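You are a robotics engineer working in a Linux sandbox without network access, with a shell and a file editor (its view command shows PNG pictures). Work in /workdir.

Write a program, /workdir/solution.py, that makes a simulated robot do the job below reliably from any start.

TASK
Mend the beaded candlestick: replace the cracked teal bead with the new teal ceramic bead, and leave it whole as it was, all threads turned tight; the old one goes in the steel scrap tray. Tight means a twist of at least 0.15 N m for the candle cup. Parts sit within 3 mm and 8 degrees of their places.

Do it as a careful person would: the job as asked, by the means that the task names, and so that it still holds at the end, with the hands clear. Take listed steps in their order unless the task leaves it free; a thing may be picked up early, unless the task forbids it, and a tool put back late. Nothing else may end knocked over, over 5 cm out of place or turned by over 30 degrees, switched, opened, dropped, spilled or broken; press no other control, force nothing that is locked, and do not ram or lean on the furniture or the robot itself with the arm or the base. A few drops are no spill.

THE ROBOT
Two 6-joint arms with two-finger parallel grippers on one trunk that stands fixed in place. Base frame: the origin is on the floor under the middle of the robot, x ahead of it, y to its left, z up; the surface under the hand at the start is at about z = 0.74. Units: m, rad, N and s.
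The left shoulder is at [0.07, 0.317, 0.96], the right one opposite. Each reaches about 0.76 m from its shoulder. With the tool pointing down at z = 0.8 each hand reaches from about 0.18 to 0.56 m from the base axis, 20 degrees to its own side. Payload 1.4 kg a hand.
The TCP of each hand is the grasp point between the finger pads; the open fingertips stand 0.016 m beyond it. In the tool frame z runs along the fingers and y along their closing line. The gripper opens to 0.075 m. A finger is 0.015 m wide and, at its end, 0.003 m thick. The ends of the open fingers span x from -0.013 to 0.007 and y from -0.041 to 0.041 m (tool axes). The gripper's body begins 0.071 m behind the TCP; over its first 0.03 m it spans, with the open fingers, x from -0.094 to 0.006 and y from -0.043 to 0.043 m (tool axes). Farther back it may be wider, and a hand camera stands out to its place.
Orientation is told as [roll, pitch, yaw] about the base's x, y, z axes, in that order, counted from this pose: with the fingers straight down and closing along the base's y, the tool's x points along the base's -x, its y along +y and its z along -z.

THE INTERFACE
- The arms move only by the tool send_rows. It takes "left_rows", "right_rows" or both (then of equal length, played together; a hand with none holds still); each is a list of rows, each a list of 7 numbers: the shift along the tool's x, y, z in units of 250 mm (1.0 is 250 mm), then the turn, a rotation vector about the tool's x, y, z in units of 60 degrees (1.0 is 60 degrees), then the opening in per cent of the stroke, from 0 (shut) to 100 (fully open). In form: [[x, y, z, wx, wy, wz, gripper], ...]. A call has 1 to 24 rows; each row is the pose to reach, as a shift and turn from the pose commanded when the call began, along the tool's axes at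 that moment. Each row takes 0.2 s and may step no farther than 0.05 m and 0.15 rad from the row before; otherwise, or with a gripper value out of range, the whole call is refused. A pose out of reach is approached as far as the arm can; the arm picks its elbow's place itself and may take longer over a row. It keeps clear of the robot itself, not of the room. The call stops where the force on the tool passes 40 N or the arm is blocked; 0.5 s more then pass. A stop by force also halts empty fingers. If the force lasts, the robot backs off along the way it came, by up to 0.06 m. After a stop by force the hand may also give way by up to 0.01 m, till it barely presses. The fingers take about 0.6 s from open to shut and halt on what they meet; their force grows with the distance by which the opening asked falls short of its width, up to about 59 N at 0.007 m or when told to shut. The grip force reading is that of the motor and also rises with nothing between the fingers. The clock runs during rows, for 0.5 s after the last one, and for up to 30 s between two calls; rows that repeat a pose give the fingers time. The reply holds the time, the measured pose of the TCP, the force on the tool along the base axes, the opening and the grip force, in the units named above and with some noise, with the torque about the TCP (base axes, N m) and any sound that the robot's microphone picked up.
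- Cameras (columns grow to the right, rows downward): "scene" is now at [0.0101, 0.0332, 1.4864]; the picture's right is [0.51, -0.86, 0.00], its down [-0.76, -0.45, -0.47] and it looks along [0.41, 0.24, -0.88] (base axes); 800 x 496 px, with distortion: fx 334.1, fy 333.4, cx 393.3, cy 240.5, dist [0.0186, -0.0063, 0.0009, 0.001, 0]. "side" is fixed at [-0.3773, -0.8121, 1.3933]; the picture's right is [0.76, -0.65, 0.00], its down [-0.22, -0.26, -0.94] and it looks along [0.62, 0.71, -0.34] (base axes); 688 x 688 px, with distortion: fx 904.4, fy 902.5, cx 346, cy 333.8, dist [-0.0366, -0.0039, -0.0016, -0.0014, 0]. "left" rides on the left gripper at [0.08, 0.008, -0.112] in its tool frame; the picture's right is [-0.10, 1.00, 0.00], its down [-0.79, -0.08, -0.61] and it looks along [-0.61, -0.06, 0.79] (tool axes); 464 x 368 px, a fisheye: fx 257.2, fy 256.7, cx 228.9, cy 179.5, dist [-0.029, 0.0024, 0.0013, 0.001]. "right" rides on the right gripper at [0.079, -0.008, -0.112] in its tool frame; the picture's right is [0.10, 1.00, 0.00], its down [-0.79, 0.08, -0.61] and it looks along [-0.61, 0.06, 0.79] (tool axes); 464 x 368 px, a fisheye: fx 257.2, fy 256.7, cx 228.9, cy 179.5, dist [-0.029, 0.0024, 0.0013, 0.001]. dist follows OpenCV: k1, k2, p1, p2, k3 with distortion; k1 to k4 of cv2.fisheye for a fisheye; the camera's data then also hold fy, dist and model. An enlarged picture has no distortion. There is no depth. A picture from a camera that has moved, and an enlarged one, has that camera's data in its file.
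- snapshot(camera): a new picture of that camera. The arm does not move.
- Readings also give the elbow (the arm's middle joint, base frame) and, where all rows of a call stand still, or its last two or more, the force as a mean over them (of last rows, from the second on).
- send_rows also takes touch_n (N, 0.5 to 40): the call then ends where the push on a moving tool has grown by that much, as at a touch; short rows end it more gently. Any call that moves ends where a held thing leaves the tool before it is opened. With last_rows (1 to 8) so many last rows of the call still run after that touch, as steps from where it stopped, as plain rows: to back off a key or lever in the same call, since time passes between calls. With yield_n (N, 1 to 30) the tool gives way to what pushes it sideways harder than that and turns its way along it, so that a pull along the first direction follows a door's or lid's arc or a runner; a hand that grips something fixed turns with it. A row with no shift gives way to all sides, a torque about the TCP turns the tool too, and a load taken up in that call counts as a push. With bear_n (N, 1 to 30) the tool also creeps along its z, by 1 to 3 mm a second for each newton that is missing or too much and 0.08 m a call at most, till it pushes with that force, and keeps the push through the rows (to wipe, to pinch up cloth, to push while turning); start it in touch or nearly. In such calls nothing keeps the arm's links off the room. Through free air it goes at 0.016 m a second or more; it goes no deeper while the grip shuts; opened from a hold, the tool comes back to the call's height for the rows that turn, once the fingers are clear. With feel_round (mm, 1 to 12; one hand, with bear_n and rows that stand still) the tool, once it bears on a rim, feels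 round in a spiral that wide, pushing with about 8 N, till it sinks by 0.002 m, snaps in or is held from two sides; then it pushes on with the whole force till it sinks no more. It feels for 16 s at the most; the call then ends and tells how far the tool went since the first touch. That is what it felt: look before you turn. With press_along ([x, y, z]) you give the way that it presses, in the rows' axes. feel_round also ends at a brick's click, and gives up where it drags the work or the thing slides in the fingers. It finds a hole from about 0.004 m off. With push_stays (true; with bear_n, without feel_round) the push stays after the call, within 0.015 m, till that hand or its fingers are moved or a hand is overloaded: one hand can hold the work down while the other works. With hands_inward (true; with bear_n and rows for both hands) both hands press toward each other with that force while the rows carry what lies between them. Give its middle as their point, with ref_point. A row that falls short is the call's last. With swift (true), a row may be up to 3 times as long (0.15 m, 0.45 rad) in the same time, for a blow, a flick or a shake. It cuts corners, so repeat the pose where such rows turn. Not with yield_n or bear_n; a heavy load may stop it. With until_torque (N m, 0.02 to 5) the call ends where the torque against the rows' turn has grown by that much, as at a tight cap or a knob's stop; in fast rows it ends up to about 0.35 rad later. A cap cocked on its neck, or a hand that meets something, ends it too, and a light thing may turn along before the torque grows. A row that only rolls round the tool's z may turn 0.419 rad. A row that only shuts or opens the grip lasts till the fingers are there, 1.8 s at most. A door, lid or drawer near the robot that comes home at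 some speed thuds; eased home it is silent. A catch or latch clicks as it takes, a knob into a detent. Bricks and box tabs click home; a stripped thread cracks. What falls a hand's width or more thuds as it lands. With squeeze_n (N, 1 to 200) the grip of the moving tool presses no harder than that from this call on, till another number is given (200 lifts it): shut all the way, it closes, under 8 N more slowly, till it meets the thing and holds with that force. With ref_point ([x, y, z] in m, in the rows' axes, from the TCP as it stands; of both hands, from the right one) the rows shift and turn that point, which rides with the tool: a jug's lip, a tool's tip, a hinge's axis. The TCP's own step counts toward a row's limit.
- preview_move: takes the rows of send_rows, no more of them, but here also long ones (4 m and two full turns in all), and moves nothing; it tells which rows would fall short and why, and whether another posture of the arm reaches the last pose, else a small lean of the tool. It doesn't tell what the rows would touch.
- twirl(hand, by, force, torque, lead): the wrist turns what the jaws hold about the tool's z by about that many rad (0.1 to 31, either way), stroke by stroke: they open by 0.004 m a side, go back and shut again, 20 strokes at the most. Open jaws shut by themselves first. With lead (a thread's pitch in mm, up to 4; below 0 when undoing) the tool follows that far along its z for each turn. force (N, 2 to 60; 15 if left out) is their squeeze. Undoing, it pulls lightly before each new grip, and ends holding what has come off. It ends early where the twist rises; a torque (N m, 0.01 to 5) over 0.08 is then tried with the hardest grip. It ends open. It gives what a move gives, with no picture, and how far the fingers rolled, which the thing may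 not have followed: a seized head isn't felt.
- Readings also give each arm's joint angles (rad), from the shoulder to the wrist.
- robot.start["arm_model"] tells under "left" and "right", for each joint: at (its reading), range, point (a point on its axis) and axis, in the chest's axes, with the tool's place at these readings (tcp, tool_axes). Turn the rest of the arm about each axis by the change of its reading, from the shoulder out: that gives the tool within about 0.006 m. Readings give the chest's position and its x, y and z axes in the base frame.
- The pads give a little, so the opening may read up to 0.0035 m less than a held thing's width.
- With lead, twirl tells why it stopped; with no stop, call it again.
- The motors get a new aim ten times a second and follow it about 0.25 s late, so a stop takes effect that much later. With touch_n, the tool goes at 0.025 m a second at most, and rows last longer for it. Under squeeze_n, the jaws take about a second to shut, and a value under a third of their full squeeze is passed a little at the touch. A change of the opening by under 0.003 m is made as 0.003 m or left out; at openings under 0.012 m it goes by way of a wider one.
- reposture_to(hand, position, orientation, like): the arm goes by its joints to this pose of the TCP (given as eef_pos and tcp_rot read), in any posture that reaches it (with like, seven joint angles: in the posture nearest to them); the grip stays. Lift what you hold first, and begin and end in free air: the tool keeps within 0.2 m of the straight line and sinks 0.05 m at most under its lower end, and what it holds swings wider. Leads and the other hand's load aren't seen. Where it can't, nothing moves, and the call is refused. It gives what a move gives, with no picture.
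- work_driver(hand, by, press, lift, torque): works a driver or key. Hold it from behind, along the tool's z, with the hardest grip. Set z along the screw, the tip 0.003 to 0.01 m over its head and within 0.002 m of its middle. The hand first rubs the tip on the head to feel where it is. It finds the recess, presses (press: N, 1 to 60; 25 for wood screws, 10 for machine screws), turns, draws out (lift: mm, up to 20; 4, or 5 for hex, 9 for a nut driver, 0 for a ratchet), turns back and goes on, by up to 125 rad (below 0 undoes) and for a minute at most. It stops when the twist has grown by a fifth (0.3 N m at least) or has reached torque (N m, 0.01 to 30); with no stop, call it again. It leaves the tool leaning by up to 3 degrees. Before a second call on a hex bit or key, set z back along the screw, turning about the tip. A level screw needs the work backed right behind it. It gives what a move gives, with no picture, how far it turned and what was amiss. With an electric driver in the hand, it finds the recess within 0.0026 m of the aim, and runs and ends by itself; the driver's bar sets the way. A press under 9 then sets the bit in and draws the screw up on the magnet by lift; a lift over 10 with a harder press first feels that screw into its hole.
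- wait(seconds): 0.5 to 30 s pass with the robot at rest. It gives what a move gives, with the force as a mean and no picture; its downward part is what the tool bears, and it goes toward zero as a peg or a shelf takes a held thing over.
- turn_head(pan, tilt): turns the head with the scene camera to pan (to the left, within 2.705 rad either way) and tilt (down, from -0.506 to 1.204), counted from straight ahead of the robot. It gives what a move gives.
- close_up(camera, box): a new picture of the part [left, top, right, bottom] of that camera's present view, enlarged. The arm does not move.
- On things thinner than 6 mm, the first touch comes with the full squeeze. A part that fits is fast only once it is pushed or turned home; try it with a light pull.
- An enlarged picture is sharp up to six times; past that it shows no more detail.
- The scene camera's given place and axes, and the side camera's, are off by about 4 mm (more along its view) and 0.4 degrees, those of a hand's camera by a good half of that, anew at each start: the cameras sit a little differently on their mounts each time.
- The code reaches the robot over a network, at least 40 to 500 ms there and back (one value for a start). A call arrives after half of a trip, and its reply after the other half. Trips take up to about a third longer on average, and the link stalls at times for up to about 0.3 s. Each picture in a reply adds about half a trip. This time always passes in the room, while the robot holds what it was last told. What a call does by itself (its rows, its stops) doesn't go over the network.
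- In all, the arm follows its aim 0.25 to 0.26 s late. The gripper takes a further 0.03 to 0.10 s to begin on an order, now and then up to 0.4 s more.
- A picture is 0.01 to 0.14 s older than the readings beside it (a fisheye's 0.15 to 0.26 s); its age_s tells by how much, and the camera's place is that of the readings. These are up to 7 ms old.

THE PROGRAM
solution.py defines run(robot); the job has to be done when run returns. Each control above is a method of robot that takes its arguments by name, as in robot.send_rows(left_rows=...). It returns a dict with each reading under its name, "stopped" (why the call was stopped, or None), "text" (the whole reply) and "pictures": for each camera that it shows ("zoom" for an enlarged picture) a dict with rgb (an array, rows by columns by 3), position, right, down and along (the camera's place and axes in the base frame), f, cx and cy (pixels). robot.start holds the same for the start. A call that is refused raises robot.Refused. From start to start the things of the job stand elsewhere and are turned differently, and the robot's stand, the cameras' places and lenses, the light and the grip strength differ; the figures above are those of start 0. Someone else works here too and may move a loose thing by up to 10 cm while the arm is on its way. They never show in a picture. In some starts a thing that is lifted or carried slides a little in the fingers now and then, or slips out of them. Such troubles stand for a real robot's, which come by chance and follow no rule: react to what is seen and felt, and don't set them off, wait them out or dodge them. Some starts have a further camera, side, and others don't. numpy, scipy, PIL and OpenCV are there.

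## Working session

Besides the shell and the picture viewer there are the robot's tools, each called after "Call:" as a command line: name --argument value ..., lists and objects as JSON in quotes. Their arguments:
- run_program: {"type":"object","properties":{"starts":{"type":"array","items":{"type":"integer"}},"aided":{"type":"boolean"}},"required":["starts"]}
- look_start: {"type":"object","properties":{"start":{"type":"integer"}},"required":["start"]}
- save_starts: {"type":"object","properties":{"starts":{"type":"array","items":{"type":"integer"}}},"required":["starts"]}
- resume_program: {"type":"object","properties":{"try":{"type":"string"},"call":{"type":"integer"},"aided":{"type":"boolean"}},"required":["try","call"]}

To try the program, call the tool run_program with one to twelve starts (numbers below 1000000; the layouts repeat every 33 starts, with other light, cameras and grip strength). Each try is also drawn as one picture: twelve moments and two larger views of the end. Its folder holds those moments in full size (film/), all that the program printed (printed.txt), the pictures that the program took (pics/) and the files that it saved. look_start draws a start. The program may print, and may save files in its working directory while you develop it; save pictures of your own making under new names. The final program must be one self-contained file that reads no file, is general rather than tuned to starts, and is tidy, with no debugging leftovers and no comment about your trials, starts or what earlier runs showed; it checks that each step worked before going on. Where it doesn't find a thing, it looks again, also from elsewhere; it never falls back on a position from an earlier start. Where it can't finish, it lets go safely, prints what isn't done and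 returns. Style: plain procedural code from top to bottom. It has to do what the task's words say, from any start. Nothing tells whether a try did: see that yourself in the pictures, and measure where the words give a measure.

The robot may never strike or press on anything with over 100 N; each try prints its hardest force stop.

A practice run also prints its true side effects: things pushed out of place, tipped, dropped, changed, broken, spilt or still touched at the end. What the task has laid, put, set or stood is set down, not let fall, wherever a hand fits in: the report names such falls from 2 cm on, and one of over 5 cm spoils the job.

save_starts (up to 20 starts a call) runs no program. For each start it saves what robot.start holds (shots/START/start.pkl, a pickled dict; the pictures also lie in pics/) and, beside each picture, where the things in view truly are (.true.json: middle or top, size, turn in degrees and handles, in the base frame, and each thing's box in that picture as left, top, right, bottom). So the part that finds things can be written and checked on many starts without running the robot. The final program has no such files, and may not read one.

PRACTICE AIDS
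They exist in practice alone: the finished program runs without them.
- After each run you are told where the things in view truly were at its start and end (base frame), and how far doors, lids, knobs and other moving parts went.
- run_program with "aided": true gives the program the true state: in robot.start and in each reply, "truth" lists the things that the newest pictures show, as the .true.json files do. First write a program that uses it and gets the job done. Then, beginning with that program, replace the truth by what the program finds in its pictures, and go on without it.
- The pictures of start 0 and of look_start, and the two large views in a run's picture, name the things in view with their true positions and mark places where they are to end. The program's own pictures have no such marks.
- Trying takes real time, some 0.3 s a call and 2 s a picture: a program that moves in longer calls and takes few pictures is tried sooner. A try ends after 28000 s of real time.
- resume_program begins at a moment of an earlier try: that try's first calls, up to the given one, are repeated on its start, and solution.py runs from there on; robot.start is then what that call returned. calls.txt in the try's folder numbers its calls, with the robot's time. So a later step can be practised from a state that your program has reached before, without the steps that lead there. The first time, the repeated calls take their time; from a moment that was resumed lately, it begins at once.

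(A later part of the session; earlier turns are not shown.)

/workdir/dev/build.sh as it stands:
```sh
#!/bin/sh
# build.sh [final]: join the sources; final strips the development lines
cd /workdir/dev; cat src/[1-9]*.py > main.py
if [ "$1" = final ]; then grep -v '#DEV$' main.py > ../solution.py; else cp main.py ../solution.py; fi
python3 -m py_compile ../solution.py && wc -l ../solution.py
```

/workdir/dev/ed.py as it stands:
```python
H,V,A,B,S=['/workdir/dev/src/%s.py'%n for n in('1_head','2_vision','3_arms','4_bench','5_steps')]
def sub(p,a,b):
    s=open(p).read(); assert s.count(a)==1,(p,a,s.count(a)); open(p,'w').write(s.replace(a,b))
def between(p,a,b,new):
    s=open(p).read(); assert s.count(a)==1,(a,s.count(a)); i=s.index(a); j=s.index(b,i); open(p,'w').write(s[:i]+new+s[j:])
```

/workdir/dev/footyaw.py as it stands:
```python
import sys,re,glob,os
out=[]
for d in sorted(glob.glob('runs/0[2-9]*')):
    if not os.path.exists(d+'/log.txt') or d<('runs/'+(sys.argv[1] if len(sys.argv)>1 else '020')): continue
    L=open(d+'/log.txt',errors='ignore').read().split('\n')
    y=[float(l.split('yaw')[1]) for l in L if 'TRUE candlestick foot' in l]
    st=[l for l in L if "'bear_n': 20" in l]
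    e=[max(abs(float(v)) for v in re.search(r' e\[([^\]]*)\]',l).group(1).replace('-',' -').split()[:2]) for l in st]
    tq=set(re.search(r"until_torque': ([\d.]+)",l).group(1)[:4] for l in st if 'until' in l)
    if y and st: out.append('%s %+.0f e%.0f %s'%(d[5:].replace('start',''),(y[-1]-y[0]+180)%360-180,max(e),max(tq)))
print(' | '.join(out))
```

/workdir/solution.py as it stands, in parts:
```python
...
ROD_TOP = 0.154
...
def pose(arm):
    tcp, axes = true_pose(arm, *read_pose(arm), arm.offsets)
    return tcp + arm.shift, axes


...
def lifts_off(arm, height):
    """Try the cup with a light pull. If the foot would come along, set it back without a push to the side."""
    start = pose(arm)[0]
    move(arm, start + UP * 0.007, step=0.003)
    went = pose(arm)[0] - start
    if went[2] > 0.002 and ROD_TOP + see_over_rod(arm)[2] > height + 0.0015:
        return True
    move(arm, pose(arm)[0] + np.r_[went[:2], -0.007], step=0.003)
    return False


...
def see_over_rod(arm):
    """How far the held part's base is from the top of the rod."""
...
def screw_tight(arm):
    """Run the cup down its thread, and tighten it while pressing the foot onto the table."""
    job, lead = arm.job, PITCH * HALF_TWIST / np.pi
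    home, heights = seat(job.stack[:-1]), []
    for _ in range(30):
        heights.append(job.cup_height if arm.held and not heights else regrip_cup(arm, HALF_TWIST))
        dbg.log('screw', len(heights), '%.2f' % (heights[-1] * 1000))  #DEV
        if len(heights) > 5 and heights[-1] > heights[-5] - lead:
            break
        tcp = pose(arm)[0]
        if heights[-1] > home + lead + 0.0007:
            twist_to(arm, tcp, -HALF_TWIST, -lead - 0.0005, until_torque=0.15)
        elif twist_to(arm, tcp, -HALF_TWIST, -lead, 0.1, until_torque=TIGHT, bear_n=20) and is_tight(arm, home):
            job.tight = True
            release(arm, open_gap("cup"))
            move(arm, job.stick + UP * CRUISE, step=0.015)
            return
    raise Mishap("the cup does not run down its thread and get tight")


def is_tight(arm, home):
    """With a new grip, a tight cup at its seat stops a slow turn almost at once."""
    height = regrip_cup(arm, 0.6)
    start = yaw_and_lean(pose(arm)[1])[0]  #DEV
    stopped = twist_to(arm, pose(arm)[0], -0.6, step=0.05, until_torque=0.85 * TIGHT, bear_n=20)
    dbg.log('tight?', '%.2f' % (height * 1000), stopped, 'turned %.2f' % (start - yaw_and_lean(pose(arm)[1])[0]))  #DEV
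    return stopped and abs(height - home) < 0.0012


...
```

Call:
run_program --starts '[66,67,68,70,71,72,73,75,76,79,84,98]' --aided true

```text
start 66: the program ran to its end; ended at 737 s after 419 calls; force stops 0; side effects: none; picture: runs/041_start66/film.png
truly, at the start (base frame, m): candlestick foot middle [0.467, 0.384, 0.817], turned -48.0 degrees; blue ceramic bead middle [0.467, 0.384, 0.774], turned -48.0 degrees; brass spacer middle [0.467, 0.384, 0.793], turned -48.0 degrees; teal ceramic bead middle [0.429, 0.186, 0.755], turned 38.0 degrees; brass spacer middle [0.467, 0.384, 0.836], turned -48.0 degrees; red melon bead middle [0.467, 0.384, 0.853], turned -48.0 degrees; white ceramic bead middle [0.467, 0.384, 0.874], turned -48.0 degrees; candle cup middle [0.467, 0.384, 0.902], turned -48.0 degrees; cracked teal bead middle [0.467, 0.384, 0.814], turned -48.0 degrees; w scrap tray top [0.44, -0.05, 0.744], turned -90.0 degrees; steel scrap tray middle [0.44, -0.05, 0.75], turned -90.0 degrees; leaflet middle [0.7, 0.226, 0.873], turned -87.0 degrees; pack of steel rods middle [0.825, -0.23, 0.77], turned -87.0 degrees
truly, at the end (base frame, m): candlestick foot middle [0.468, 0.385, 0.817], turned -48.0 degrees; blue ceramic bead middle [0.468, 0.385, 0.774], turned -48.0 degrees; brass spacer middle [0.468, 0.385, 0.793], turned -48.0 degrees; teal ceramic bead middle [0.468, 0.386, 0.814], turned 69.0 degrees; brass spacer middle [0.468, 0.385, 0.836], turned -47.0 degrees; red melon bead middle [0.468, 0.384, 0.853], turned -19.0 degrees; white ceramic bead middle [0.467, 0.385, 0.874], turned 25.0 degrees; candle cup middle [0.468, 0.385, 0.902], turned 40.0 degrees; cracked teal bead middle [0.444, -0.053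, 0.759], turned -72.0 degrees; w scrap tray top [0.44, -0.05, 0.744], turned -90.0 degrees
Looking again, because the red part does not sit straight in the fingers.
Looking again, because the cup part slipped out of the fingers.
Done: the new bead is on, the cup is tight and the cracked bead is in the tray.

start 67: the program ran to its end; ended at 589 s after 327 calls; force stops 0; side effects: none; picture: runs/041_start67/film.png
truly, at the start (base frame, m): candlestick foot middle [0.382, 0.231, 0.817], turned -13.0 degrees; blue ceramic bead middle [0.382, 0.231, 0.774], turned -13.0 degrees; brass spacer middle [0.382, 0.231, 0.793], turned -13.0 degrees; teal ceramic bead middle [0.53, 0.34, 0.755], turned -110.0 degrees; brass spacer middle [0.382, 0.231, 0.836], turned -13.0 degrees; red melon bead middle [0.382, 0.231, 0.853], turned -13.0 degrees; white ceramic bead middle [0.382, 0.231, 0.874], turned -13.0 degrees; candle cup middle [0.382, 0.231, 0.902], turned -13.0 degrees; cracked teal bead middle [0.382, 0.231, 0.814], turned -13.0 degrees; w scrap tray top [0.49, 0.0, 0.744], turned -90.0 degrees; steel scrap tray middle [0.49, 0.0, 0.75], turned -90.0 degrees
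truly, at the end (base frame, m): candlestick foot middle [0.382, 0.23, 0.817], turned -12.0 degrees; blue ceramic bead middle [0.382, 0.23, 0.774], turned -13.0 degrees; brass spacer middle [0.382, 0.23, 0.793], turned -13.0 degrees; teal ceramic bead middle [0.381, 0.23, 0.814], turned -129.0 degrees; brass spacer middle [0.383, 0.23, 0.836], turned -13.0 degrees; red melon bead middle [0.381, 0.23, 0.853], turned -13.0 degrees; white ceramic bead middle [0.383, 0.229, 0.874], turned -14.0 degrees; candle cup middle [0.382, 0.23, 0.902], turned 39.0 degrees; cracked teal bead middle [0.494, -0.002, 0.759], turned -34.0 degrees; w scrap tray top [0.49, 0.0, 0.744], turned -90.0 degrees
Done: the new bead is on, the cup is tight and the cracked bead is in the tray.

start 68: the program ran to its end; ended at 721 s after 382 calls; force stops 0; side effects: none; picture: runs/041_start68/film.png
truly, at the start (base frame, m): candlestick foot middle [0.41, 0.248, 0.817], turned -114.0 degrees; blue ceramic bead middle [0.41, 0.248, 0.774], turned -114.0 degrees; brass spacer middle [0.41, 0.248, 0.793], turned -114.0 degrees; teal ceramic bead middle [0.45, 0.106, 0.755], turned -110.0 degrees; brass spacer middle [0.41, 0.248, 0.836], turned -114.0 degrees; red melon bead middle [0.41, 0.248, 0.853], turned -114.0 degrees; white ceramic bead middle [0.41, 0.248, 0.874], turned -114.0 degrees; candle cup middle [0.41, 0.248, 0.902], turned -114.0 degrees; cracked teal bead middle [0.41, 0.248, 0.814], turned -114.0 degrees; w scrap tray top [0.54, -0.1, 0.744], turned -90.0 degrees; steel scrap tray middle [0.54, -0.1, 0.75], turned -90.0 degrees; leaflet middle [0.686, 0.282, 0.873], turned -83.0 degrees
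truly, at the end (base frame, m): candlestick foot middle [0.41, 0.247, 0.817], turned -111.0 degrees; blue ceramic bead middle [0.41, 0.247, 0.774], turned -112.0 degrees; brass spacer middle [0.41, 0.247, 0.793], turned -112.0 degrees; teal ceramic bead middle [0.411, 0.247, 0.814], turned -139.0 degrees; brass spacer middle [0.411, 0.247, 0.836], turned 150.0 degrees; red melon bead middle [0.41, 0.247, 0.853], turned -113.0 degrees; white ceramic bead middle [0.41, 0.247, 0.874], turned -114.0 degrees; candle cup middle [0.41, 0.247, 0.902], turned -68.0 degrees; cracked teal bead middle [0.54, -0.096, 0.759], turned -146.0 degrees; w scrap tray top [0.54, -0.1, 0.744], turned -90.0 degrees
Looking again, because the spacer part is not where it was.
Looking again, because the cup part slipped out of the fingers.
Done: the new bead is on, the cup is tight and the cracked bead is in the tray.

start 70: the program ran to its end; ended at 590 s after 356 calls; force stops 0; side effects: none; picture: runs/041_start70/film.png
truly, at the start (base frame, m): candlestick foot middle [0.335, 0.139, 0.817], turned -107.0 degrees; blue ceramic bead middle [0.335, 0.139, 0.774], turned -107.0 degrees; brass spacer middle [0.335, 0.139, 0.793], turned -107.0 degrees; teal ceramic bead middle [0.31, 0.318, 0.755], turned -15.0 degrees; brass spacer middle [0.335, 0.139, 0.836], turned -107.0 degrees; red melon bead middle [0.335, 0.139, 0.853], turned -107.0 degrees; white ceramic bead middle [0.335, 0.139, 0.874], turned -107.0 degrees; candle cup middle [0.335, 0.139, 0.902], turned -107.0 degrees; cracked teal bead middle [0.335, 0.139, 0.814], turned -107.0 degrees; w scrap tray top [0.44, -0.05, 0.744], turned -90.0 degrees; steel scrap tray middle [0.44, -0.05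, 0.75], turned -90.0 degrees; leaflet middle [0.647, 0.215, 0.873], turned -96.0 degrees; pack of steel rods middle [0.825, -0.23, 0.77], turned -87.0 degrees
truly, at the end (base frame, m): candlestick foot middle [0.334, 0.136, 0.817], turned -104.0 degrees; blue ceramic bead middle [0.334, 0.136, 0.774], turned -104.0 degrees; brass spacer middle [0.334, 0.136, 0.793], turned -104.0 degrees; teal ceramic bead middle [0.334, 0.136, 0.814], turned -75.0 degrees; brass spacer middle [0.334, 0.135, 0.836], turned -153.0 degrees; red melon bead middle [0.334, 0.137, 0.853], turned -105.0 degrees; white ceramic bead middle [0.334, 0.136, 0.874], turned -106.0 degrees; candle cup middle [0.334, 0.136, 0.902], turned -58.0 degrees; cracked teal bead middle [0.441, -0.049, 0.759], turned -46.0 degrees; w scrap tray top [0.44, -0.05, 0.744], turned -90.0 degrees
Looking again, because the spacer part is not where it was.
Done: the new bead is on, the cup is tight and the cracked bead is in the tray.

start 71: the program ran to its end; ended at 863 s after 435 calls; force stops 0; side effects: none; picture: runs/041_start71/film.png
truly, at the start (base frame, m): candlestick foot middle [0.451, 0.18, 0.817], turned -99.0 degrees; blue ceramic bead middle [0.451, 0.18, 0.774], turned -99.0 degrees; brass spacer middle [0.451, 0.18, 0.793], turned -99.0 degrees; teal ceramic bead middle [0.494, 0.386, 0.755], turned 157.0 degrees; brass spacer middle [0.451, 0.18, 0.836], turned -99.0 degrees; red melon bead middle [0.451, 0.18, 0.853], turned -99.0 degrees; white ceramic bead middle [0.451, 0.18, 0.874], turned -99.0 degrees; candle cup middle [0.451, 0.18, 0.902], turned -99.0 degrees; cracked teal bead middle [0.451, 0.18, 0.814], turned -99.0 degrees; w scrap tray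 top [0.59, -0.05, 0.744], turned -90.0 degrees; steel scrap tray middle [0.59, -0.05, 0.75], turned -90.0 degrees
truly, at the end (base frame, m): candlestick foot middle [0.446, 0.181, 0.817], turned -99.0 degrees; blue ceramic bead middle [0.446, 0.181, 0.774], turned -99.0 degrees; brass spacer middle [0.446, 0.181, 0.793], turned -99.0 degrees; teal ceramic bead middle [0.446, 0.181, 0.814], turned 37.0 degrees; brass spacer middle [0.446, 0.181, 0.836], turned 179.0 degrees; red melon bead middle [0.446, 0.181, 0.853], turned -97.0 degrees; white ceramic bead middle [0.446, 0.182, 0.874], turned -98.0 degrees; candle cup middle [0.446, 0.181, 0.902], turned -46.0 degrees; cracked teal bead middle [0.592, -0.049, 0.759], turned 149.0 degrees; w scrap tray top [0.59, -0.05, 0.744], turned -90.0 degrees
Looking again, because the spacer part is not where it was.
Done: the new bead is on, the cup is tight and the cracked bead is in the tray.

start 72: the program ran to its end; ended at 702 s after 367 calls; force stops 0; side effects: none; picture: runs/041_start72/film.png
truly, at the start (base frame, m): candlestick foot middle [0.411, 0.102, 0.817], turned -101.0 degrees; blue ceramic bead middle [0.411, 0.102, 0.774], turned -101.0 degrees; brass spacer middle [0.411, 0.102, 0.793], turned -101.0 degrees; teal ceramic bead middle [0.304, 0.103, 0.755], turned 142.0 degrees; brass spacer middle [0.411, 0.102, 0.836], turned -101.0 degrees; red melon bead middle [0.411, 0.102, 0.853], turned -101.0 degrees; white ceramic bead middle [0.411, 0.102, 0.874], turned -101.0 degrees; candle cup middle [0.411, 0.102, 0.902], turned -101.0 degrees; cracked teal bead middle [0.411, 0.102, 0.814], turned -101.0 degrees; w scrap tray top [0.44, -0.15, 0.744], turned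 -90.0 degrees; steel scrap tray middle [0.44, -0.15, 0.75], turned -90.0 degrees; leaflet middle [0.69, 0.171, 0.873], turned -86.0 degrees
truly, at the end (base frame, m): candlestick foot middle [0.414, 0.102, 0.817], turned -101.0 degrees; blue ceramic bead middle [0.414, 0.102, 0.774], turned -101.0 degrees; brass spacer middle [0.414, 0.102, 0.793], turned -101.0 degrees; teal ceramic bead middle [0.414, 0.102, 0.814], turned -137.0 degrees; brass spacer middle [0.415, 0.103, 0.836], turned -102.0 degrees; red melon bead middle [0.414, 0.102, 0.853], turned -102.0 degrees; white ceramic bead middle [0.415, 0.103, 0.874], turned -102.0 degrees; candle cup middle [0.414, 0.102, 0.902], turned -57.0 degrees; cracked teal bead middle [0.439, -0.14, 0.759], turned -125.0 degrees; w scrap tray top [0.44, -0.15, 0.744], turned -90.0 degrees
Done: the new bead is on, the cup is tight and the cracked bead is in the tray.

start 73: the program ran to its end; ended at 737 s after 390 calls; force stops 0; side effects: none; picture: runs/041_start73/film.png
truly, at the start (base frame, m): candlestick foot middle [0.547, 0.19, 0.817], turned -42.0 degrees; blue ceramic bead middle [0.547, 0.19, 0.774], turned -42.0 degrees; brass spacer middle [0.547, 0.19, 0.793], turned -42.0 degrees; teal ceramic bead middle [0.385, 0.101, 0.755], turned -94.0 degrees; brass spacer middle [0.547, 0.19, 0.836], turned -42.0 degrees; red melon bead middle [0.547, 0.19, 0.853], turned -42.0 degrees; white ceramic bead middle [0.547, 0.19, 0.874], turned -42.0 degrees; candle cup middle [0.547, 0.19, 0.902], turned -42.0 degrees; cracked teal bead middle [0.547, 0.19, 0.814], turned -42.0 degrees; w scrap tray top [0.518, -0.039, 0.744], turned -35.0 degrees; steel scrap tray middle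 [0.518, -0.039, 0.75], turned -35.0 degrees
truly, at the end (base frame, m): candlestick foot middle [0.539, 0.19, 0.817], turned -78.0 degrees; blue ceramic bead middle [0.539, 0.19, 0.774], turned -78.0 degrees; brass spacer middle [0.539, 0.19, 0.793], turned -78.0 degrees; teal ceramic bead middle [0.539, 0.191, 0.814], turned -109.0 degrees; brass spacer middle [0.539, 0.19, 0.836], turned -79.0 degrees; red melon bead middle [0.538, 0.191, 0.853], turned -78.0 degrees; white ceramic bead middle [0.538, 0.19, 0.874], turned -79.0 degrees; candle cup middle [0.539, 0.19, 0.902], turned -29.0 degrees; cracked teal bead middle [0.522, -0.051, 0.759], turned -90.0 degrees; w scrap tray top [0.518, -0.039, 0.744], turned -35.0 degrees
Done: the new bead is on, the cup is tight and the cracked bead is in the tray.

start 75: the program ran to its end; ended at 791 s after 453 calls; force stops 0; side effects: none; picture: runs/041_start75/film.png
truly, at the start (base frame, m): candlestick foot middle [0.449, 0.007, 0.817], turned -13.0 degrees; blue ceramic bead middle [0.449, 0.007, 0.774], turned -13.0 degrees; brass spacer middle [0.449, 0.007, 0.793], turned -13.0 degrees; teal ceramic bead middle [0.411, 0.162, 0.755], turned -55.0 degrees; brass spacer middle [0.449, 0.007, 0.836], turned -13.0 degrees; red melon bead middle [0.449, 0.007, 0.853], turned -13.0 degrees; white ceramic bead middle [0.449, 0.007, 0.874], turned -13.0 degrees; candle cup middle [0.449, 0.007, 0.902], turned -13.0 degrees; cracked teal bead middle [0.449, 0.007, 0.814], turned -13.0 degrees; w scrap tray top [0.49, -0.2, 0.744], turned -90.0 degrees; steel scrap tray middle [0.49, -0.2, 0.75], turned -90.0 degrees
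truly, at the end (base frame, m): candlestick foot middle [0.443, 0.01, 0.817], turned -10.0 degrees; blue ceramic bead middle [0.443, 0.01, 0.774], turned -10.0 degrees; brass spacer middle [0.443, 0.01, 0.793], turned -10.0 degrees; teal ceramic bead middle [0.443, 0.01, 0.814], turned -29.0 degrees; brass spacer middle [0.444, 0.01, 0.836], turned 1.0 degrees; red melon bead middle [0.444, 0.01, 0.853], turned 22.0 degrees; white ceramic bead middle [0.443, 0.01, 0.874], turned 20.0 degrees; candle cup middle [0.443, 0.01, 0.902], turned 80.0 degrees; cracked teal bead middle [0.493, -0.193, 0.759], turned -104.0 degrees; w scrap tray top [0.49, -0.2, 0.744], turned -90.0 degrees
Looking again, because the spacer part is not where it was.
Looking again, because the spacer part slipped out of the fingers.
Done: the new bead is on, the cup is tight and the cracked bead is in the tray.

start 76: the program ran to its end; ended at 806 s after 401 calls; force stops 0; side effects: none; picture: runs/041_start76/film.png
truly, at the start (base frame, m): candlestick foot middle [0.479, 0.172, 0.817], turned -85.0 degrees; blue ceramic bead middle [0.479, 0.172, 0.774], turned -85.0 degrees; brass spacer middle [0.479, 0.172, 0.793], turned -85.0 degrees; teal ceramic bead middle [0.46, 0.345, 0.755], turned 85.0 degrees; brass spacer middle [0.479, 0.172, 0.836], turned -85.0 degrees; red melon bead middle [0.479, 0.172, 0.853], turned -85.0 degrees; white ceramic bead middle [0.479, 0.172, 0.874], turned -85.0 degrees; candle cup middle [0.479, 0.172, 0.902], turned -85.0 degrees; cracked teal bead middle [0.479, 0.172, 0.814], turned -85.0 degrees; w scrap tray top [0.54, -0.15, 0.744], turned -90.0 degrees; steel scrap tray middle [0.54, -0.15, 0.75], turned -90.0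 degrees; leaflet middle [0.703, 0.197, 0.873], turned -76.0 degrees
truly, at the end (base frame, m): candlestick foot middle [0.479, 0.178, 0.817], turned -85.0 degrees; blue ceramic bead middle [0.479, 0.178, 0.774], turned -85.0 degrees; brass spacer middle [0.479, 0.178, 0.793], turned -85.0 degrees; teal ceramic bead middle [0.479, 0.179, 0.814], turned 32.0 degrees; brass spacer middle [0.48, 0.178, 0.836], turned -88.0 degrees; red melon bead middle [0.479, 0.179, 0.853], turned -87.0 degrees; white ceramic bead middle [0.479, 0.177, 0.874], turned -65.0 degrees; candle cup middle [0.479, 0.178, 0.902], turned -48.0 degrees; cracked teal bead middle [0.537, -0.146, 0.759], turned -132.0 degrees; w scrap tray top [0.54, -0.15, 0.744], turned -90.0 degrees
Looking again, because the new part is not where it was.
Done: the new bead is on, the cup is tight and the cracked bead is in the tray.

start 79: the program ran to its end; ended at 632 s after 373 calls; force stops 0; side effects: none; picture: runs/041_start79/film.png
truly, at the start (base frame, m): candlestick foot middle [0.542, 0.15, 0.817], turned -53.0 degrees; blue ceramic bead middle [0.542, 0.15, 0.774], turned -53.0 degrees; brass spacer middle [0.542, 0.15, 0.793], turned -53.0 degrees; teal ceramic bead middle [0.488, 0.427, 0.755], turned -25.0 degrees; brass spacer middle [0.542, 0.15, 0.836], turned -53.0 degrees; red melon bead middle [0.542, 0.15, 0.853], turned -53.0 degrees; white ceramic bead middle [0.542, 0.15, 0.874], turned -53.0 degrees; candle cup middle [0.542, 0.15, 0.902], turned -53.0 degrees; cracked teal bead middle [0.542, 0.15, 0.814], turned -53.0 degrees; w scrap tray top [0.54, -0.05, 0.744], turned -90.0 degrees; steel scrap tray middle [0.54, -0.05, 0.75], turned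 -90.0 degrees
truly, at the end (base frame, m): candlestick foot middle [0.54, 0.15, 0.817], turned -53.0 degrees; blue ceramic bead middle [0.54, 0.15, 0.774], turned -53.0 degrees; brass spacer middle [0.54, 0.15, 0.793], turned -53.0 degrees; teal ceramic bead middle [0.54, 0.15, 0.814], turned -108.0 degrees; brass spacer middle [0.539, 0.151, 0.836], turned -53.0 degrees; red melon bead middle [0.539, 0.15, 0.853], turned -53.0 degrees; white ceramic bead middle [0.54, 0.15, 0.874], turned -54.0 degrees; candle cup middle [0.54, 0.15, 0.902], turned 2.0 degrees; cracked teal bead middle [0.532, -0.037, 0.759], turned -65.0 degrees; w scrap tray top [0.54, -0.05, 0.744], turned -90.0 degrees
Done: the new bead is on, the cup is tight and the cracked bead is in the tray.

start 84: the program ran to its end; ended at 655 s after 373 calls; force stops 0; side effects: none; picture: runs/041_start84/film.png
truly, at the start (base frame, m): candlestick foot middle [0.47, 0.242, 0.817], turned -100.0 degrees; blue ceramic bead middle [0.47, 0.242, 0.774], turned -100.0 degrees; brass spacer middle [0.47, 0.242, 0.793], turned -100.0 degrees; teal ceramic bead middle [0.477, 0.099, 0.755], turned -128.0 degrees; brass spacer middle [0.47, 0.242, 0.836], turned -100.0 degrees; red melon bead middle [0.47, 0.242, 0.853], turned -100.0 degrees; white ceramic bead middle [0.47, 0.242, 0.874], turned -100.0 degrees; candle cup middle [0.47, 0.242, 0.902], turned -100.0 degrees; cracked teal bead middle [0.47, 0.242, 0.814], turned -100.0 degrees; w scrap tray top [0.49, -0.15, 0.744], turned -90.0 degrees; steel scrap tray middle [0.49, -0.15, 0.75], turned -90.0 degrees; leaflet middle [0.653, 0.172, 0.873], turned -89.0 degrees
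truly, at the end (base frame, m): candlestick foot middle [0.468, 0.242, 0.817], turned -97.0 degrees; blue ceramic bead middle [0.468, 0.242, 0.774], turned -98.0 degrees; brass spacer middle [0.468, 0.242, 0.793], turned -98.0 degrees; teal ceramic bead middle [0.468, 0.242, 0.814], turned -90.0 degrees; brass spacer middle [0.469, 0.242, 0.836], turned -97.0 degrees; red melon bead middle [0.468, 0.243, 0.853], turned -98.0 degrees; white ceramic bead middle [0.468, 0.242, 0.874], turned -75.0 degrees; candle cup middle [0.468, 0.242, 0.902], turned -51.0 degrees; cracked teal bead middle [0.49, -0.149, 0.759], turned -138.0 degrees; w scrap tray top [0.49, -0.15, 0.744], turned -90.0 degrees
Done: the new bead is on, the cup is tight and the cracked bead is in the tray.

start 98: the program ran to its end; ended at 696 s after 416 calls; force stops 0; side effects: none; picture: runs/041_start98/film.png
truly, at the start (base frame, m): candlestick foot middle [0.442, 0.117, 0.817], turned -64.0 degrees; blue ceramic bead middle [0.442, 0.117, 0.774], turned -64.0 degrees; brass spacer middle [0.442, 0.117, 0.793], turned -64.0 degrees; teal ceramic bead middle [0.32, 0.155, 0.755], turned -135.0 degrees; brass spacer middle [0.442, 0.117, 0.836], turned -64.0 degrees; red melon bead middle [0.442, 0.117, 0.853], turned -64.0 degrees; white ceramic bead middle [0.442, 0.117, 0.874], turned -64.0 degrees; candle cup middle [0.442, 0.117, 0.902], turned -64.0 degrees; cracked teal bead middle [0.442, 0.117, 0.814], turned -64.0 degrees; w scrap tray top [0.49, -0.2, 0.744], turned -90.0 degrees; steel scrap tray middle [0.49, -0.2, 0.75], turned -90.0 degrees; leaflet middle [0.683, 0.166, 0.873], turned -86.0 degrees
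truly, at the end (base frame, m): candlestick foot middle [0.443, 0.119, 0.817], turned -64.0 degrees; blue ceramic bead middle [0.443, 0.119, 0.774], turned -64.0 degrees; brass spacer middle [0.443, 0.119, 0.793], turned -64.0 degrees; teal ceramic bead middle [0.444, 0.119, 0.814], turned -37.0 degrees; brass spacer middle [0.444, 0.119, 0.836], turned -65.0 degrees; red melon bead middle [0.443, 0.119, 0.853], turned -75.0 degrees; white ceramic bead middle [0.444, 0.119, 0.874], turned -64.0 degrees; candle cup middle [0.443, 0.119, 0.902], turned -18.0 degrees; cracked teal bead middle [0.483, -0.201, 0.759], turned -45.0 degrees; w scrap tray top [0.49, -0.2, 0.744], turned -90.0 degrees
Looking again, because the red part is not where it was.
Done: the new bead is on, the cup is tight and the cracked bead is in the tray.
```

```bash
cd /workdir; python3 dev/footyaw.py 041; grep -a -E "bear_n|TRUE candlestick|== shift|^screw|tight" runs/041_start73/log.txt | cut -c1-190 | tail -32
```

```text
041_66 +0 e2 0.25 | 041_67 +0 e1 0.25 | 041_68 +0 e1 0.25 | 041_70 +0 e1 0.25 | 041_71 +0 e1 0.25 | 041_72 +0 e1 0.25 | 041_73 -36 e1 0.25 | 041_75 +3 e1 0.25 | 041_76 +0 e1 0.25 | 041_79 +0 e2 0.25 | 041_84 +3 e1 0.25 | 041_98 +0 e2 0.25
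      TRUE candlestick foot [0.547 0.19  0.817] tilt 0 yaw -42.0
== shift stick [537. 189. 740.] [435. 230. 740.]
      TRUE candlestick foot [0.432 0.23  0.817] tilt 0 yaw -43.0
    #33 t74 l p[435.3 229.8 911.3] e[-0.2 -0.8 -2.9] a0.5 y92 F[ 1  2 17] Tz-0.05 g28.2/51 {'bear_n': 15}  
    #34 t76 l p[435.4 230.4 912.6] e[0.1 0.6 1.3] a0.2 y92 F[-5  1  2] Tz0.01 g28.1/51 {'bear_n': 1}  
screw 1 149.00
screw 2 150.26
screw 3 149.54
screw 4 148.27
screw 5 148.52
screw 6 147.72
screw 7 146.89
screw 8 146.84
screw 9 145.63
screw 10 145.60
screw 11 145.14
screw 12 144.50
      TRUE candlestick foot [0.433 0.23  0.817] tilt 0 yaw -64.0
screw 13 144.31
      TRUE candlestick foot [0.434 0.231 0.817] tilt 0 yaw -82.0
screw 14 144.71
screw 15 144.53
screw 16 143.76
    #362 t690 l p[436.8 230.5 915. ] e[ 0.3 -0.5  0.3] a0.5 y86 F[4 0 4] Tz-0.07 g28.6/51 {'until_torque': 0.25, 'bear_n': 20} stopped in row 3 (left hand): the torque grew by the amount ask
    #369 t699 l p[435.8 228.9 915.2] e[ 0.3 -0.6 -0.2] a0.1 y23 F[-4  1  0] Tz0.01 g28.5/51 {'until_torque': 0.2125, 'bear_n': 20} stopped in row 3 (left hand): the torque grew by the amount
tight? 143.19 True turned 0.01
== shift stick [435. 230. 739.] [550. 190. 740.]
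      TRUE candlestick foot [0.539 0.19  0.817] tilt 0 yaw -78.0
```

```bash
cd /workdir; awk '/^screw 11 /{f=1} f{print} /^tight/{exit}' runs/041_start73/log.txt | grep -a -E 'until_torque|TRUE candle|stick \[|top cup|is cup|^screw' | cut -c1-170; grep -a -E 'top cup' runs/041_start73/log.txt | awk '{print $(NF-2)}' | tr '\n' ' '
```

```text
screw 11 145.14
    #326 t642 l p[434.7 229.6 916.7] e[0.1 0.5 1.1] a0.2 y-48 F[-3  2 -1] Tz-0.09 g28.1/51 {'until_torque': 0.15} stopped in row 14 (left hand): the torque grew by the am
      TRUE candle cup [0.431 0.23  0.902] tilt 0 yaw 27.0
   stick [434.8 230.4 738. ] 0.54
   top cup [  0.01  -1.22 144.5 ] expected 145.1
   is cup score 0.65 colour 1.00
screw 12 144.50
    #333 t653 l p[436.5 230.7 915.4] e[1.8 1.4 1.5] a0.6 y58 F[0 0 0] Tz-0.04 g28.6/50 {'until_torque': 0.15} stopped in row 4 (left hand): the torque grew by the amount 
      TRUE candlestick foot [0.433 0.23  0.817] tilt 0 yaw -64.0
      TRUE candle cup [0.433 0.23  0.902] tilt 0 yaw -7.0
   stick [434.8 230.6 736.9] 0.56
   top cup [  0.11  -1.46 144.31] expected 144.5
   is cup score 0.67 colour 1.00
screw 13 144.31
    #341 t663 l p[437.  229.7 912.8] e[1.3 0.2 1.1] a0.3 y79 F[4 0 2] Tz-0.15 g28.3/51 {'until_torque': 0.15} stopped in row 3 (left hand): the torque grew by the amount 
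      TRUE candlestick foot [0.434 0.231 0.817] tilt 0 yaw -82.0
      TRUE candle cup [0.434 0.231 0.902] tilt 0 yaw -21.0
   stick [438.  231.8 738.3] 0.55
   top cup [ -0.69  -1.37 144.71] expected 144.3
   is cup score 0.67 colour 1.00
screw 14 144.71
    #348 t672 l p[436.7 230.9 916.7] e[-0.3  0.7  1.2] a0.0 y90 F[2 1 2] Tz-0.06 g28.1/49 {'until_torque': 0.15} stopped in row 2 (left hand): the torque grew by the amou
   stick [437.8 232.9 738. ] 0.55
   top cup [ -0.55  -1.54 144.53] expected 144.7
   is cup score 0.65 colour 1.00
screw 15 144.53
    #355 t680 l p[436.9 232.  916.6] e[-0.1  0.6  1.2] a0.3 y84 F[2 0 2] Tz-0.07 g28.1/51 {'until_torque': 0.15} stopped in row 3 (left hand): the torque grew by the amou
   stick [436.1 231.4 738.5] 0.57
   top cup [  0.26  -0.64 143.76] expected 144.5
   is cup score 0.64 colour 1.00
screw 16 143.76
    #362 t690 l p[436.8 230.5 915. ] e[ 0.3 -0.5  0.3] a0.5 y86 F[4 0 4] Tz-0.07 g28.6/51 {'until_torque': 0.25, 'bear_n': 20} stopped in row 3 (left hand): the torque gr
      TRUE candle cup [0.433 0.23  0.902] tilt 0 yaw -30.0
   stick [435.4 229.7 739.4] 0.63
   top cup [  0.18  -0.05 143.19] expected 143.8
   is cup score 0.63 colour 1.00
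    #369 t699 l p[435.8 228.9 915.2] e[ 0.3 -0.6 -0.2] a0.1 y23 F[-4  1  0] Tz0.01 g28.5/51 {'until_torque': 0.2125, 'bear_n': 20} stopped in row 3 (left hand): the torqu
143.02] ] 143.34] ] 144.47] 145.04] 145.47] 146.17] 146.81] 147.26] 147.85] 148.34] 150.26] 149.54] 148.27] 148.52] 147.72] 146.89] 146.84] 145.63] ] 145.14] ] 144.31] 144.71] 144.53] 143.76] 143.19] 
```

```bash
cd /workdir; cat dev/showfit.py | head -30; awk '/^screw 12 /{f=1} f{print} /^screw 13/{exit}' runs/041_start73/log.txt | cut -c1-100; ls runs/041_start73/pics | tail -30 | head -12
```

```text
"""showfit.py run:call[:k] ... -> dev/m.png with guess (red) and result (green) outlines"""
import sys,pickle,cv2,numpy as np
sys.path.insert(0,'/workdir/dev')
import main as M
from PIL import Image
def load(run):
    out=[]
    with open('/workdir/runs/%s/fits.pkl'%run,'rb') as f:
        while True:
            try: out.append(pickle.load(f))
            except Exception: break
    return out
def pic_of(run,rec):
    import glob
    calls=[l.split() for l in open('/workdir/runs/%s/calls.txt'%run) if l[0].isdigit()]
    k=sum(c[3] in('close_up','snapshot') for c in calls[:rec['call']])
    c=sorted([f for f in glob.glob('/workdir/runs/%s/pics/*.png'%run) if '/000_' not in f],key=lambda f:int(f.split('/')[-1].split('_')[0]))[k-1:]
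    p=dict(rec['pic']); p['rgb']=np.array(Image.open(c[0]).convert('RGB')); return p
if __name__=='__main__':
    tiles=[]; cache={}
    for a in sys.argv[1:]:
        run,call=a.split(':')[:2]; call=int(call)
        recs=[r for r in cache.setdefault(run,None) or load(run) if r['call']==call]
        if not recs: print('none',a); continue
        p=pic_of(run,recs[0]); im=p['rgb'].copy()
        for r in recs:
            o,_=M.outline(p,r['shape'],r['guess'],r['guess_axes'])
            for u,v in M.project(p,o+r['guess'])[::2]: cv2.circle(im,(int(u),int(v)),0,(255,0,0),-1)
            for (u,v),w in zip(r['pixels'],r['worth']): cv2.circle(im,(int(u),int(v)),1,(0,255,0) if w>0.4 else (255,0,255),-1)
        im=cv2.resize(im,(464,464)); cv2.putText(im,a+' '+' '.join('%.2f'%r['score'] for r in recs),(4,14),0,0.45,(255,255,0),1); tiles.append(im)
screw 12 144.50
    #333 t653 l p[436.5 230.7 915.4] e[1.8 1.4 1.5] a0.6 y58 F[0 0 0] Tz-0.04 g28.6/50 {'until_torqu
    #334 t654 l p[436.2 229.6 914.8] e[-0.3 -1.1 -0.6] a0.1 y59 F[2 0 0] Tz-0.05 g47.5/0   
    #335 t655 l p[435.8 230.7 919.8] e[1.  0.3 0.3] a0.2 y59 F[-4  0 -2] Tz0.02 g47.5/0   
    #336 t657 l p[433.7 229.6 918.6] e[-1.1 -0.8 -0.9] a0.3 y93 F[ 1  1 -2] Tz-0.03 g47.5/0 {'swift'
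      TRUE candlestick foot [0.433 0.23  0.817] tilt 0 yaw -64.0
      TRUE candle cup [0.433 0.23  0.902] tilt 0 yaw -7.0
   stick [434.8 230.6 736.9] 0.56
   top cup [  0.11  -1.46 144.31] expected 144.5
   is cup score 0.67 colour 1.00
    #338 t659 l p[434.8 229.5 916.4] e[-0.1  0.3  2.2] a0.3 y93 F[1 0 1] Tz-0.01 g47.5/0   
    #339 t660 l p[435.6 229.1 912.6] e[ 0.7 -0.  -1.6] a0.3 y93 F[4 0 3] Tz0.00 g47.5/0   
    #340 t662 l p[435.8 229.5 912.8] e[0.2 0.4 0.2] a0.3 y93 F[3 0 2] Tz-0.06 g28.3/51 {'squeeze_n':
screw 13 144.31
352_zoom.json
352_zoom.png
360_zoom.json
360_zoom.png
367_zoom.json
367_zoom.png
375_zoom.json
375_zoom.png
382_zoom.json
382_zoom.png
390_zoom.json
390_zoom.png
```

```bash
cd /workdir; python3 dev/showfit.py 041_start73:337 041_start73:366 && ls -la dev/m.png
```

```text
-rw-r--r-- 1 agent agent 440235 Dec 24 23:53 dev/m.png
```

View /workdir/dev/m.png

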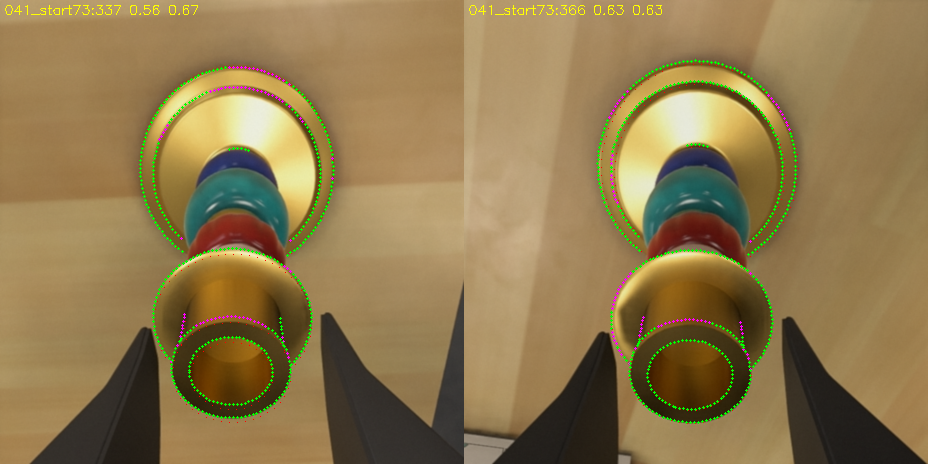

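```bash
cd /workdir; cat > dev/t_lift.py <<'E'
import glob,re,os,numpy as np
free,att=[],[]
for d in sorted(glob.glob('runs/02[6-9]*')+glob.glob('runs/0[3-9]*')):
    if not os.path.exists(d+'/log.txt'): continue
    L=open(d+'/log.txt',errors='ignore').read().split('\n'); on=False; zs=[]; h=None; turned=False; rec=[]
    for l in L:
        if l.startswith('== take off cup'): on=True; rec=[]
        elif l.startswith('== ') or 'MISHAP' in l:
            if on and rec:
                att+=rec[:-1]; (free if l.startswith('== set cup') else att).append(rec[-1])
            on=False
        if not on: continue
        m=re.match(r'    #\d+ t\d+ . p\[([^\]]*)\]',l)
        if m: zs.append(float(m.group(1).replace('-',' -').split()[2])); turned|='until_torque' in l
        m=re.match(r'   top cup \[([^\]]*)\]',l)
        if m: h=float(m.group(1).replace('-',' -').split()[2]); turned=False
        m=re.match(r'   over \[([^\]]*)\]',l)
        if m: rec.append((round(zs[-1]-zs[-2],1),round(154+float(m.group(1).replace('-',' -').split()[2])-h-0.57*turned,1),d[5:]))
f=np.array([r[:2] for r in free]); print('free',len(f),np.percentile(f,[0,5,50,95,100],axis=0).T); print(sorted(free)[:6],sorted(free,key=lambda r:r[1])[:6]); print('attached',sorted(att,key=lambda r:-r[1]))
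E
python3 dev/t_lift.py
```

```text
free 54 [[4.4   4.6   5.8   7.035 7.3  ]
 [3.1   3.995 5.9   7.835 8.6  ]]
[(4.4, 4.9, '041_start79'), (4.5, 3.8, '027_start27'), (4.6, 3.8, '028_start27'), (4.6, 4.5, '034_start65'), (4.7, 3.1, '034_start49'), (4.8, 5.7, '041_start70')] [(4.7, 3.1, '034_start49'), (4.5, 3.8, '027_start27'), (4.6, 3.8, '028_start27'), (4.9, 4.1, '034_start44'), (4.6, 4.5, '034_start65'), (4.9, 4.6, '028_start10')]
attached [(2.5, 0.4, '028_start18'), (2.6, 0.2, '041_start84'), (2.1, -2.2, '040_start9')]
```

```bash
cd /workdir; python3 - <<'E'
import sys; sys.path.insert(0,'dev')
from ed import *
sub(S,"if went[2] > 0.002 and ROD_TOP + see_over_rod(arm)[2] > height + 0.0015:","if went[2] > 0.003 and ROD_TOP + see_over_rod(arm)[2] > height + 0.002:")
sub(S,"""        tcp = pose(arm)[0]
        if heights[-1] > home + lead + 0.0007:
""","""        tcp, lowest = pose(arm)[0], min(height - lead * since for since, height in enumerate(reversed(heights)))
        if lowest > home + lead + 0.0007:
""")
sub(S,"abs(height - home) < 0.0012","abs(height - home) < 0.0025")
E
sh dev/build.sh; sed -n '/^def screw_tight/,/^# -----/p' solution.py
```

```text
1660 ../solution.py
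def screw_tight(arm):
    """Run the cup down its thread, and tighten it while pressing the foot onto the table."""
    job, lead = arm.job, PITCH * HALF_TWIST / np.pi
    home, heights = seat(job.stack[:-1]), []
    for _ in range(30):
        heights.append(job.cup_height if arm.held and not heights else regrip_cup(arm, HALF_TWIST))
        dbg.log('screw', len(heights), '%.2f' % (heights[-1] * 1000))  #DEV
        if len(heights) > 5 and heights[-1] > heights[-5] - lead:
            break
        tcp, lowest = pose(arm)[0], min(height - lead * since for since, height in enumerate(reversed(heights)))
        if lowest > home + lead + 0.0007:
            twist_to(arm, tcp, -HALF_TWIST, -lead - 0.0005, until_torque=0.15)
        elif twist_to(arm, tcp, -HALF_TWIST, -lead, 0.1, until_torque=TIGHT, bear_n=20) and is_tight(arm, home):
            job.tight = True
            release(arm, open_gap("cup"))
            move(arm, job.stick + UP * CRUISE, step=0.015)
            return
    raise Mishap("the cup does not run down its thread and get tight")


def is_tight(arm, home):
    """With a new grip, a tight cup at its seat stops a slow turn almost at once."""
    height = regrip_cup(arm, 0.6)
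    start = yaw_and_lean(pose(arm)[1])[0]  #DEV
    stopped = twist_to(arm, pose(arm)[0], -0.6, step=0.05, until_torque=0.85 * TIGHT, bear_n=20)
    dbg.log('tight?', '%.2f' % (height * 1000), stopped, 'turned %.2f' % (start - yaw_and_lean(pose(arm)[1])[0]))  #DEV
    return stopped and abs(height - home) < 0.0025


# ---------------------------------------------------------------- the job
```

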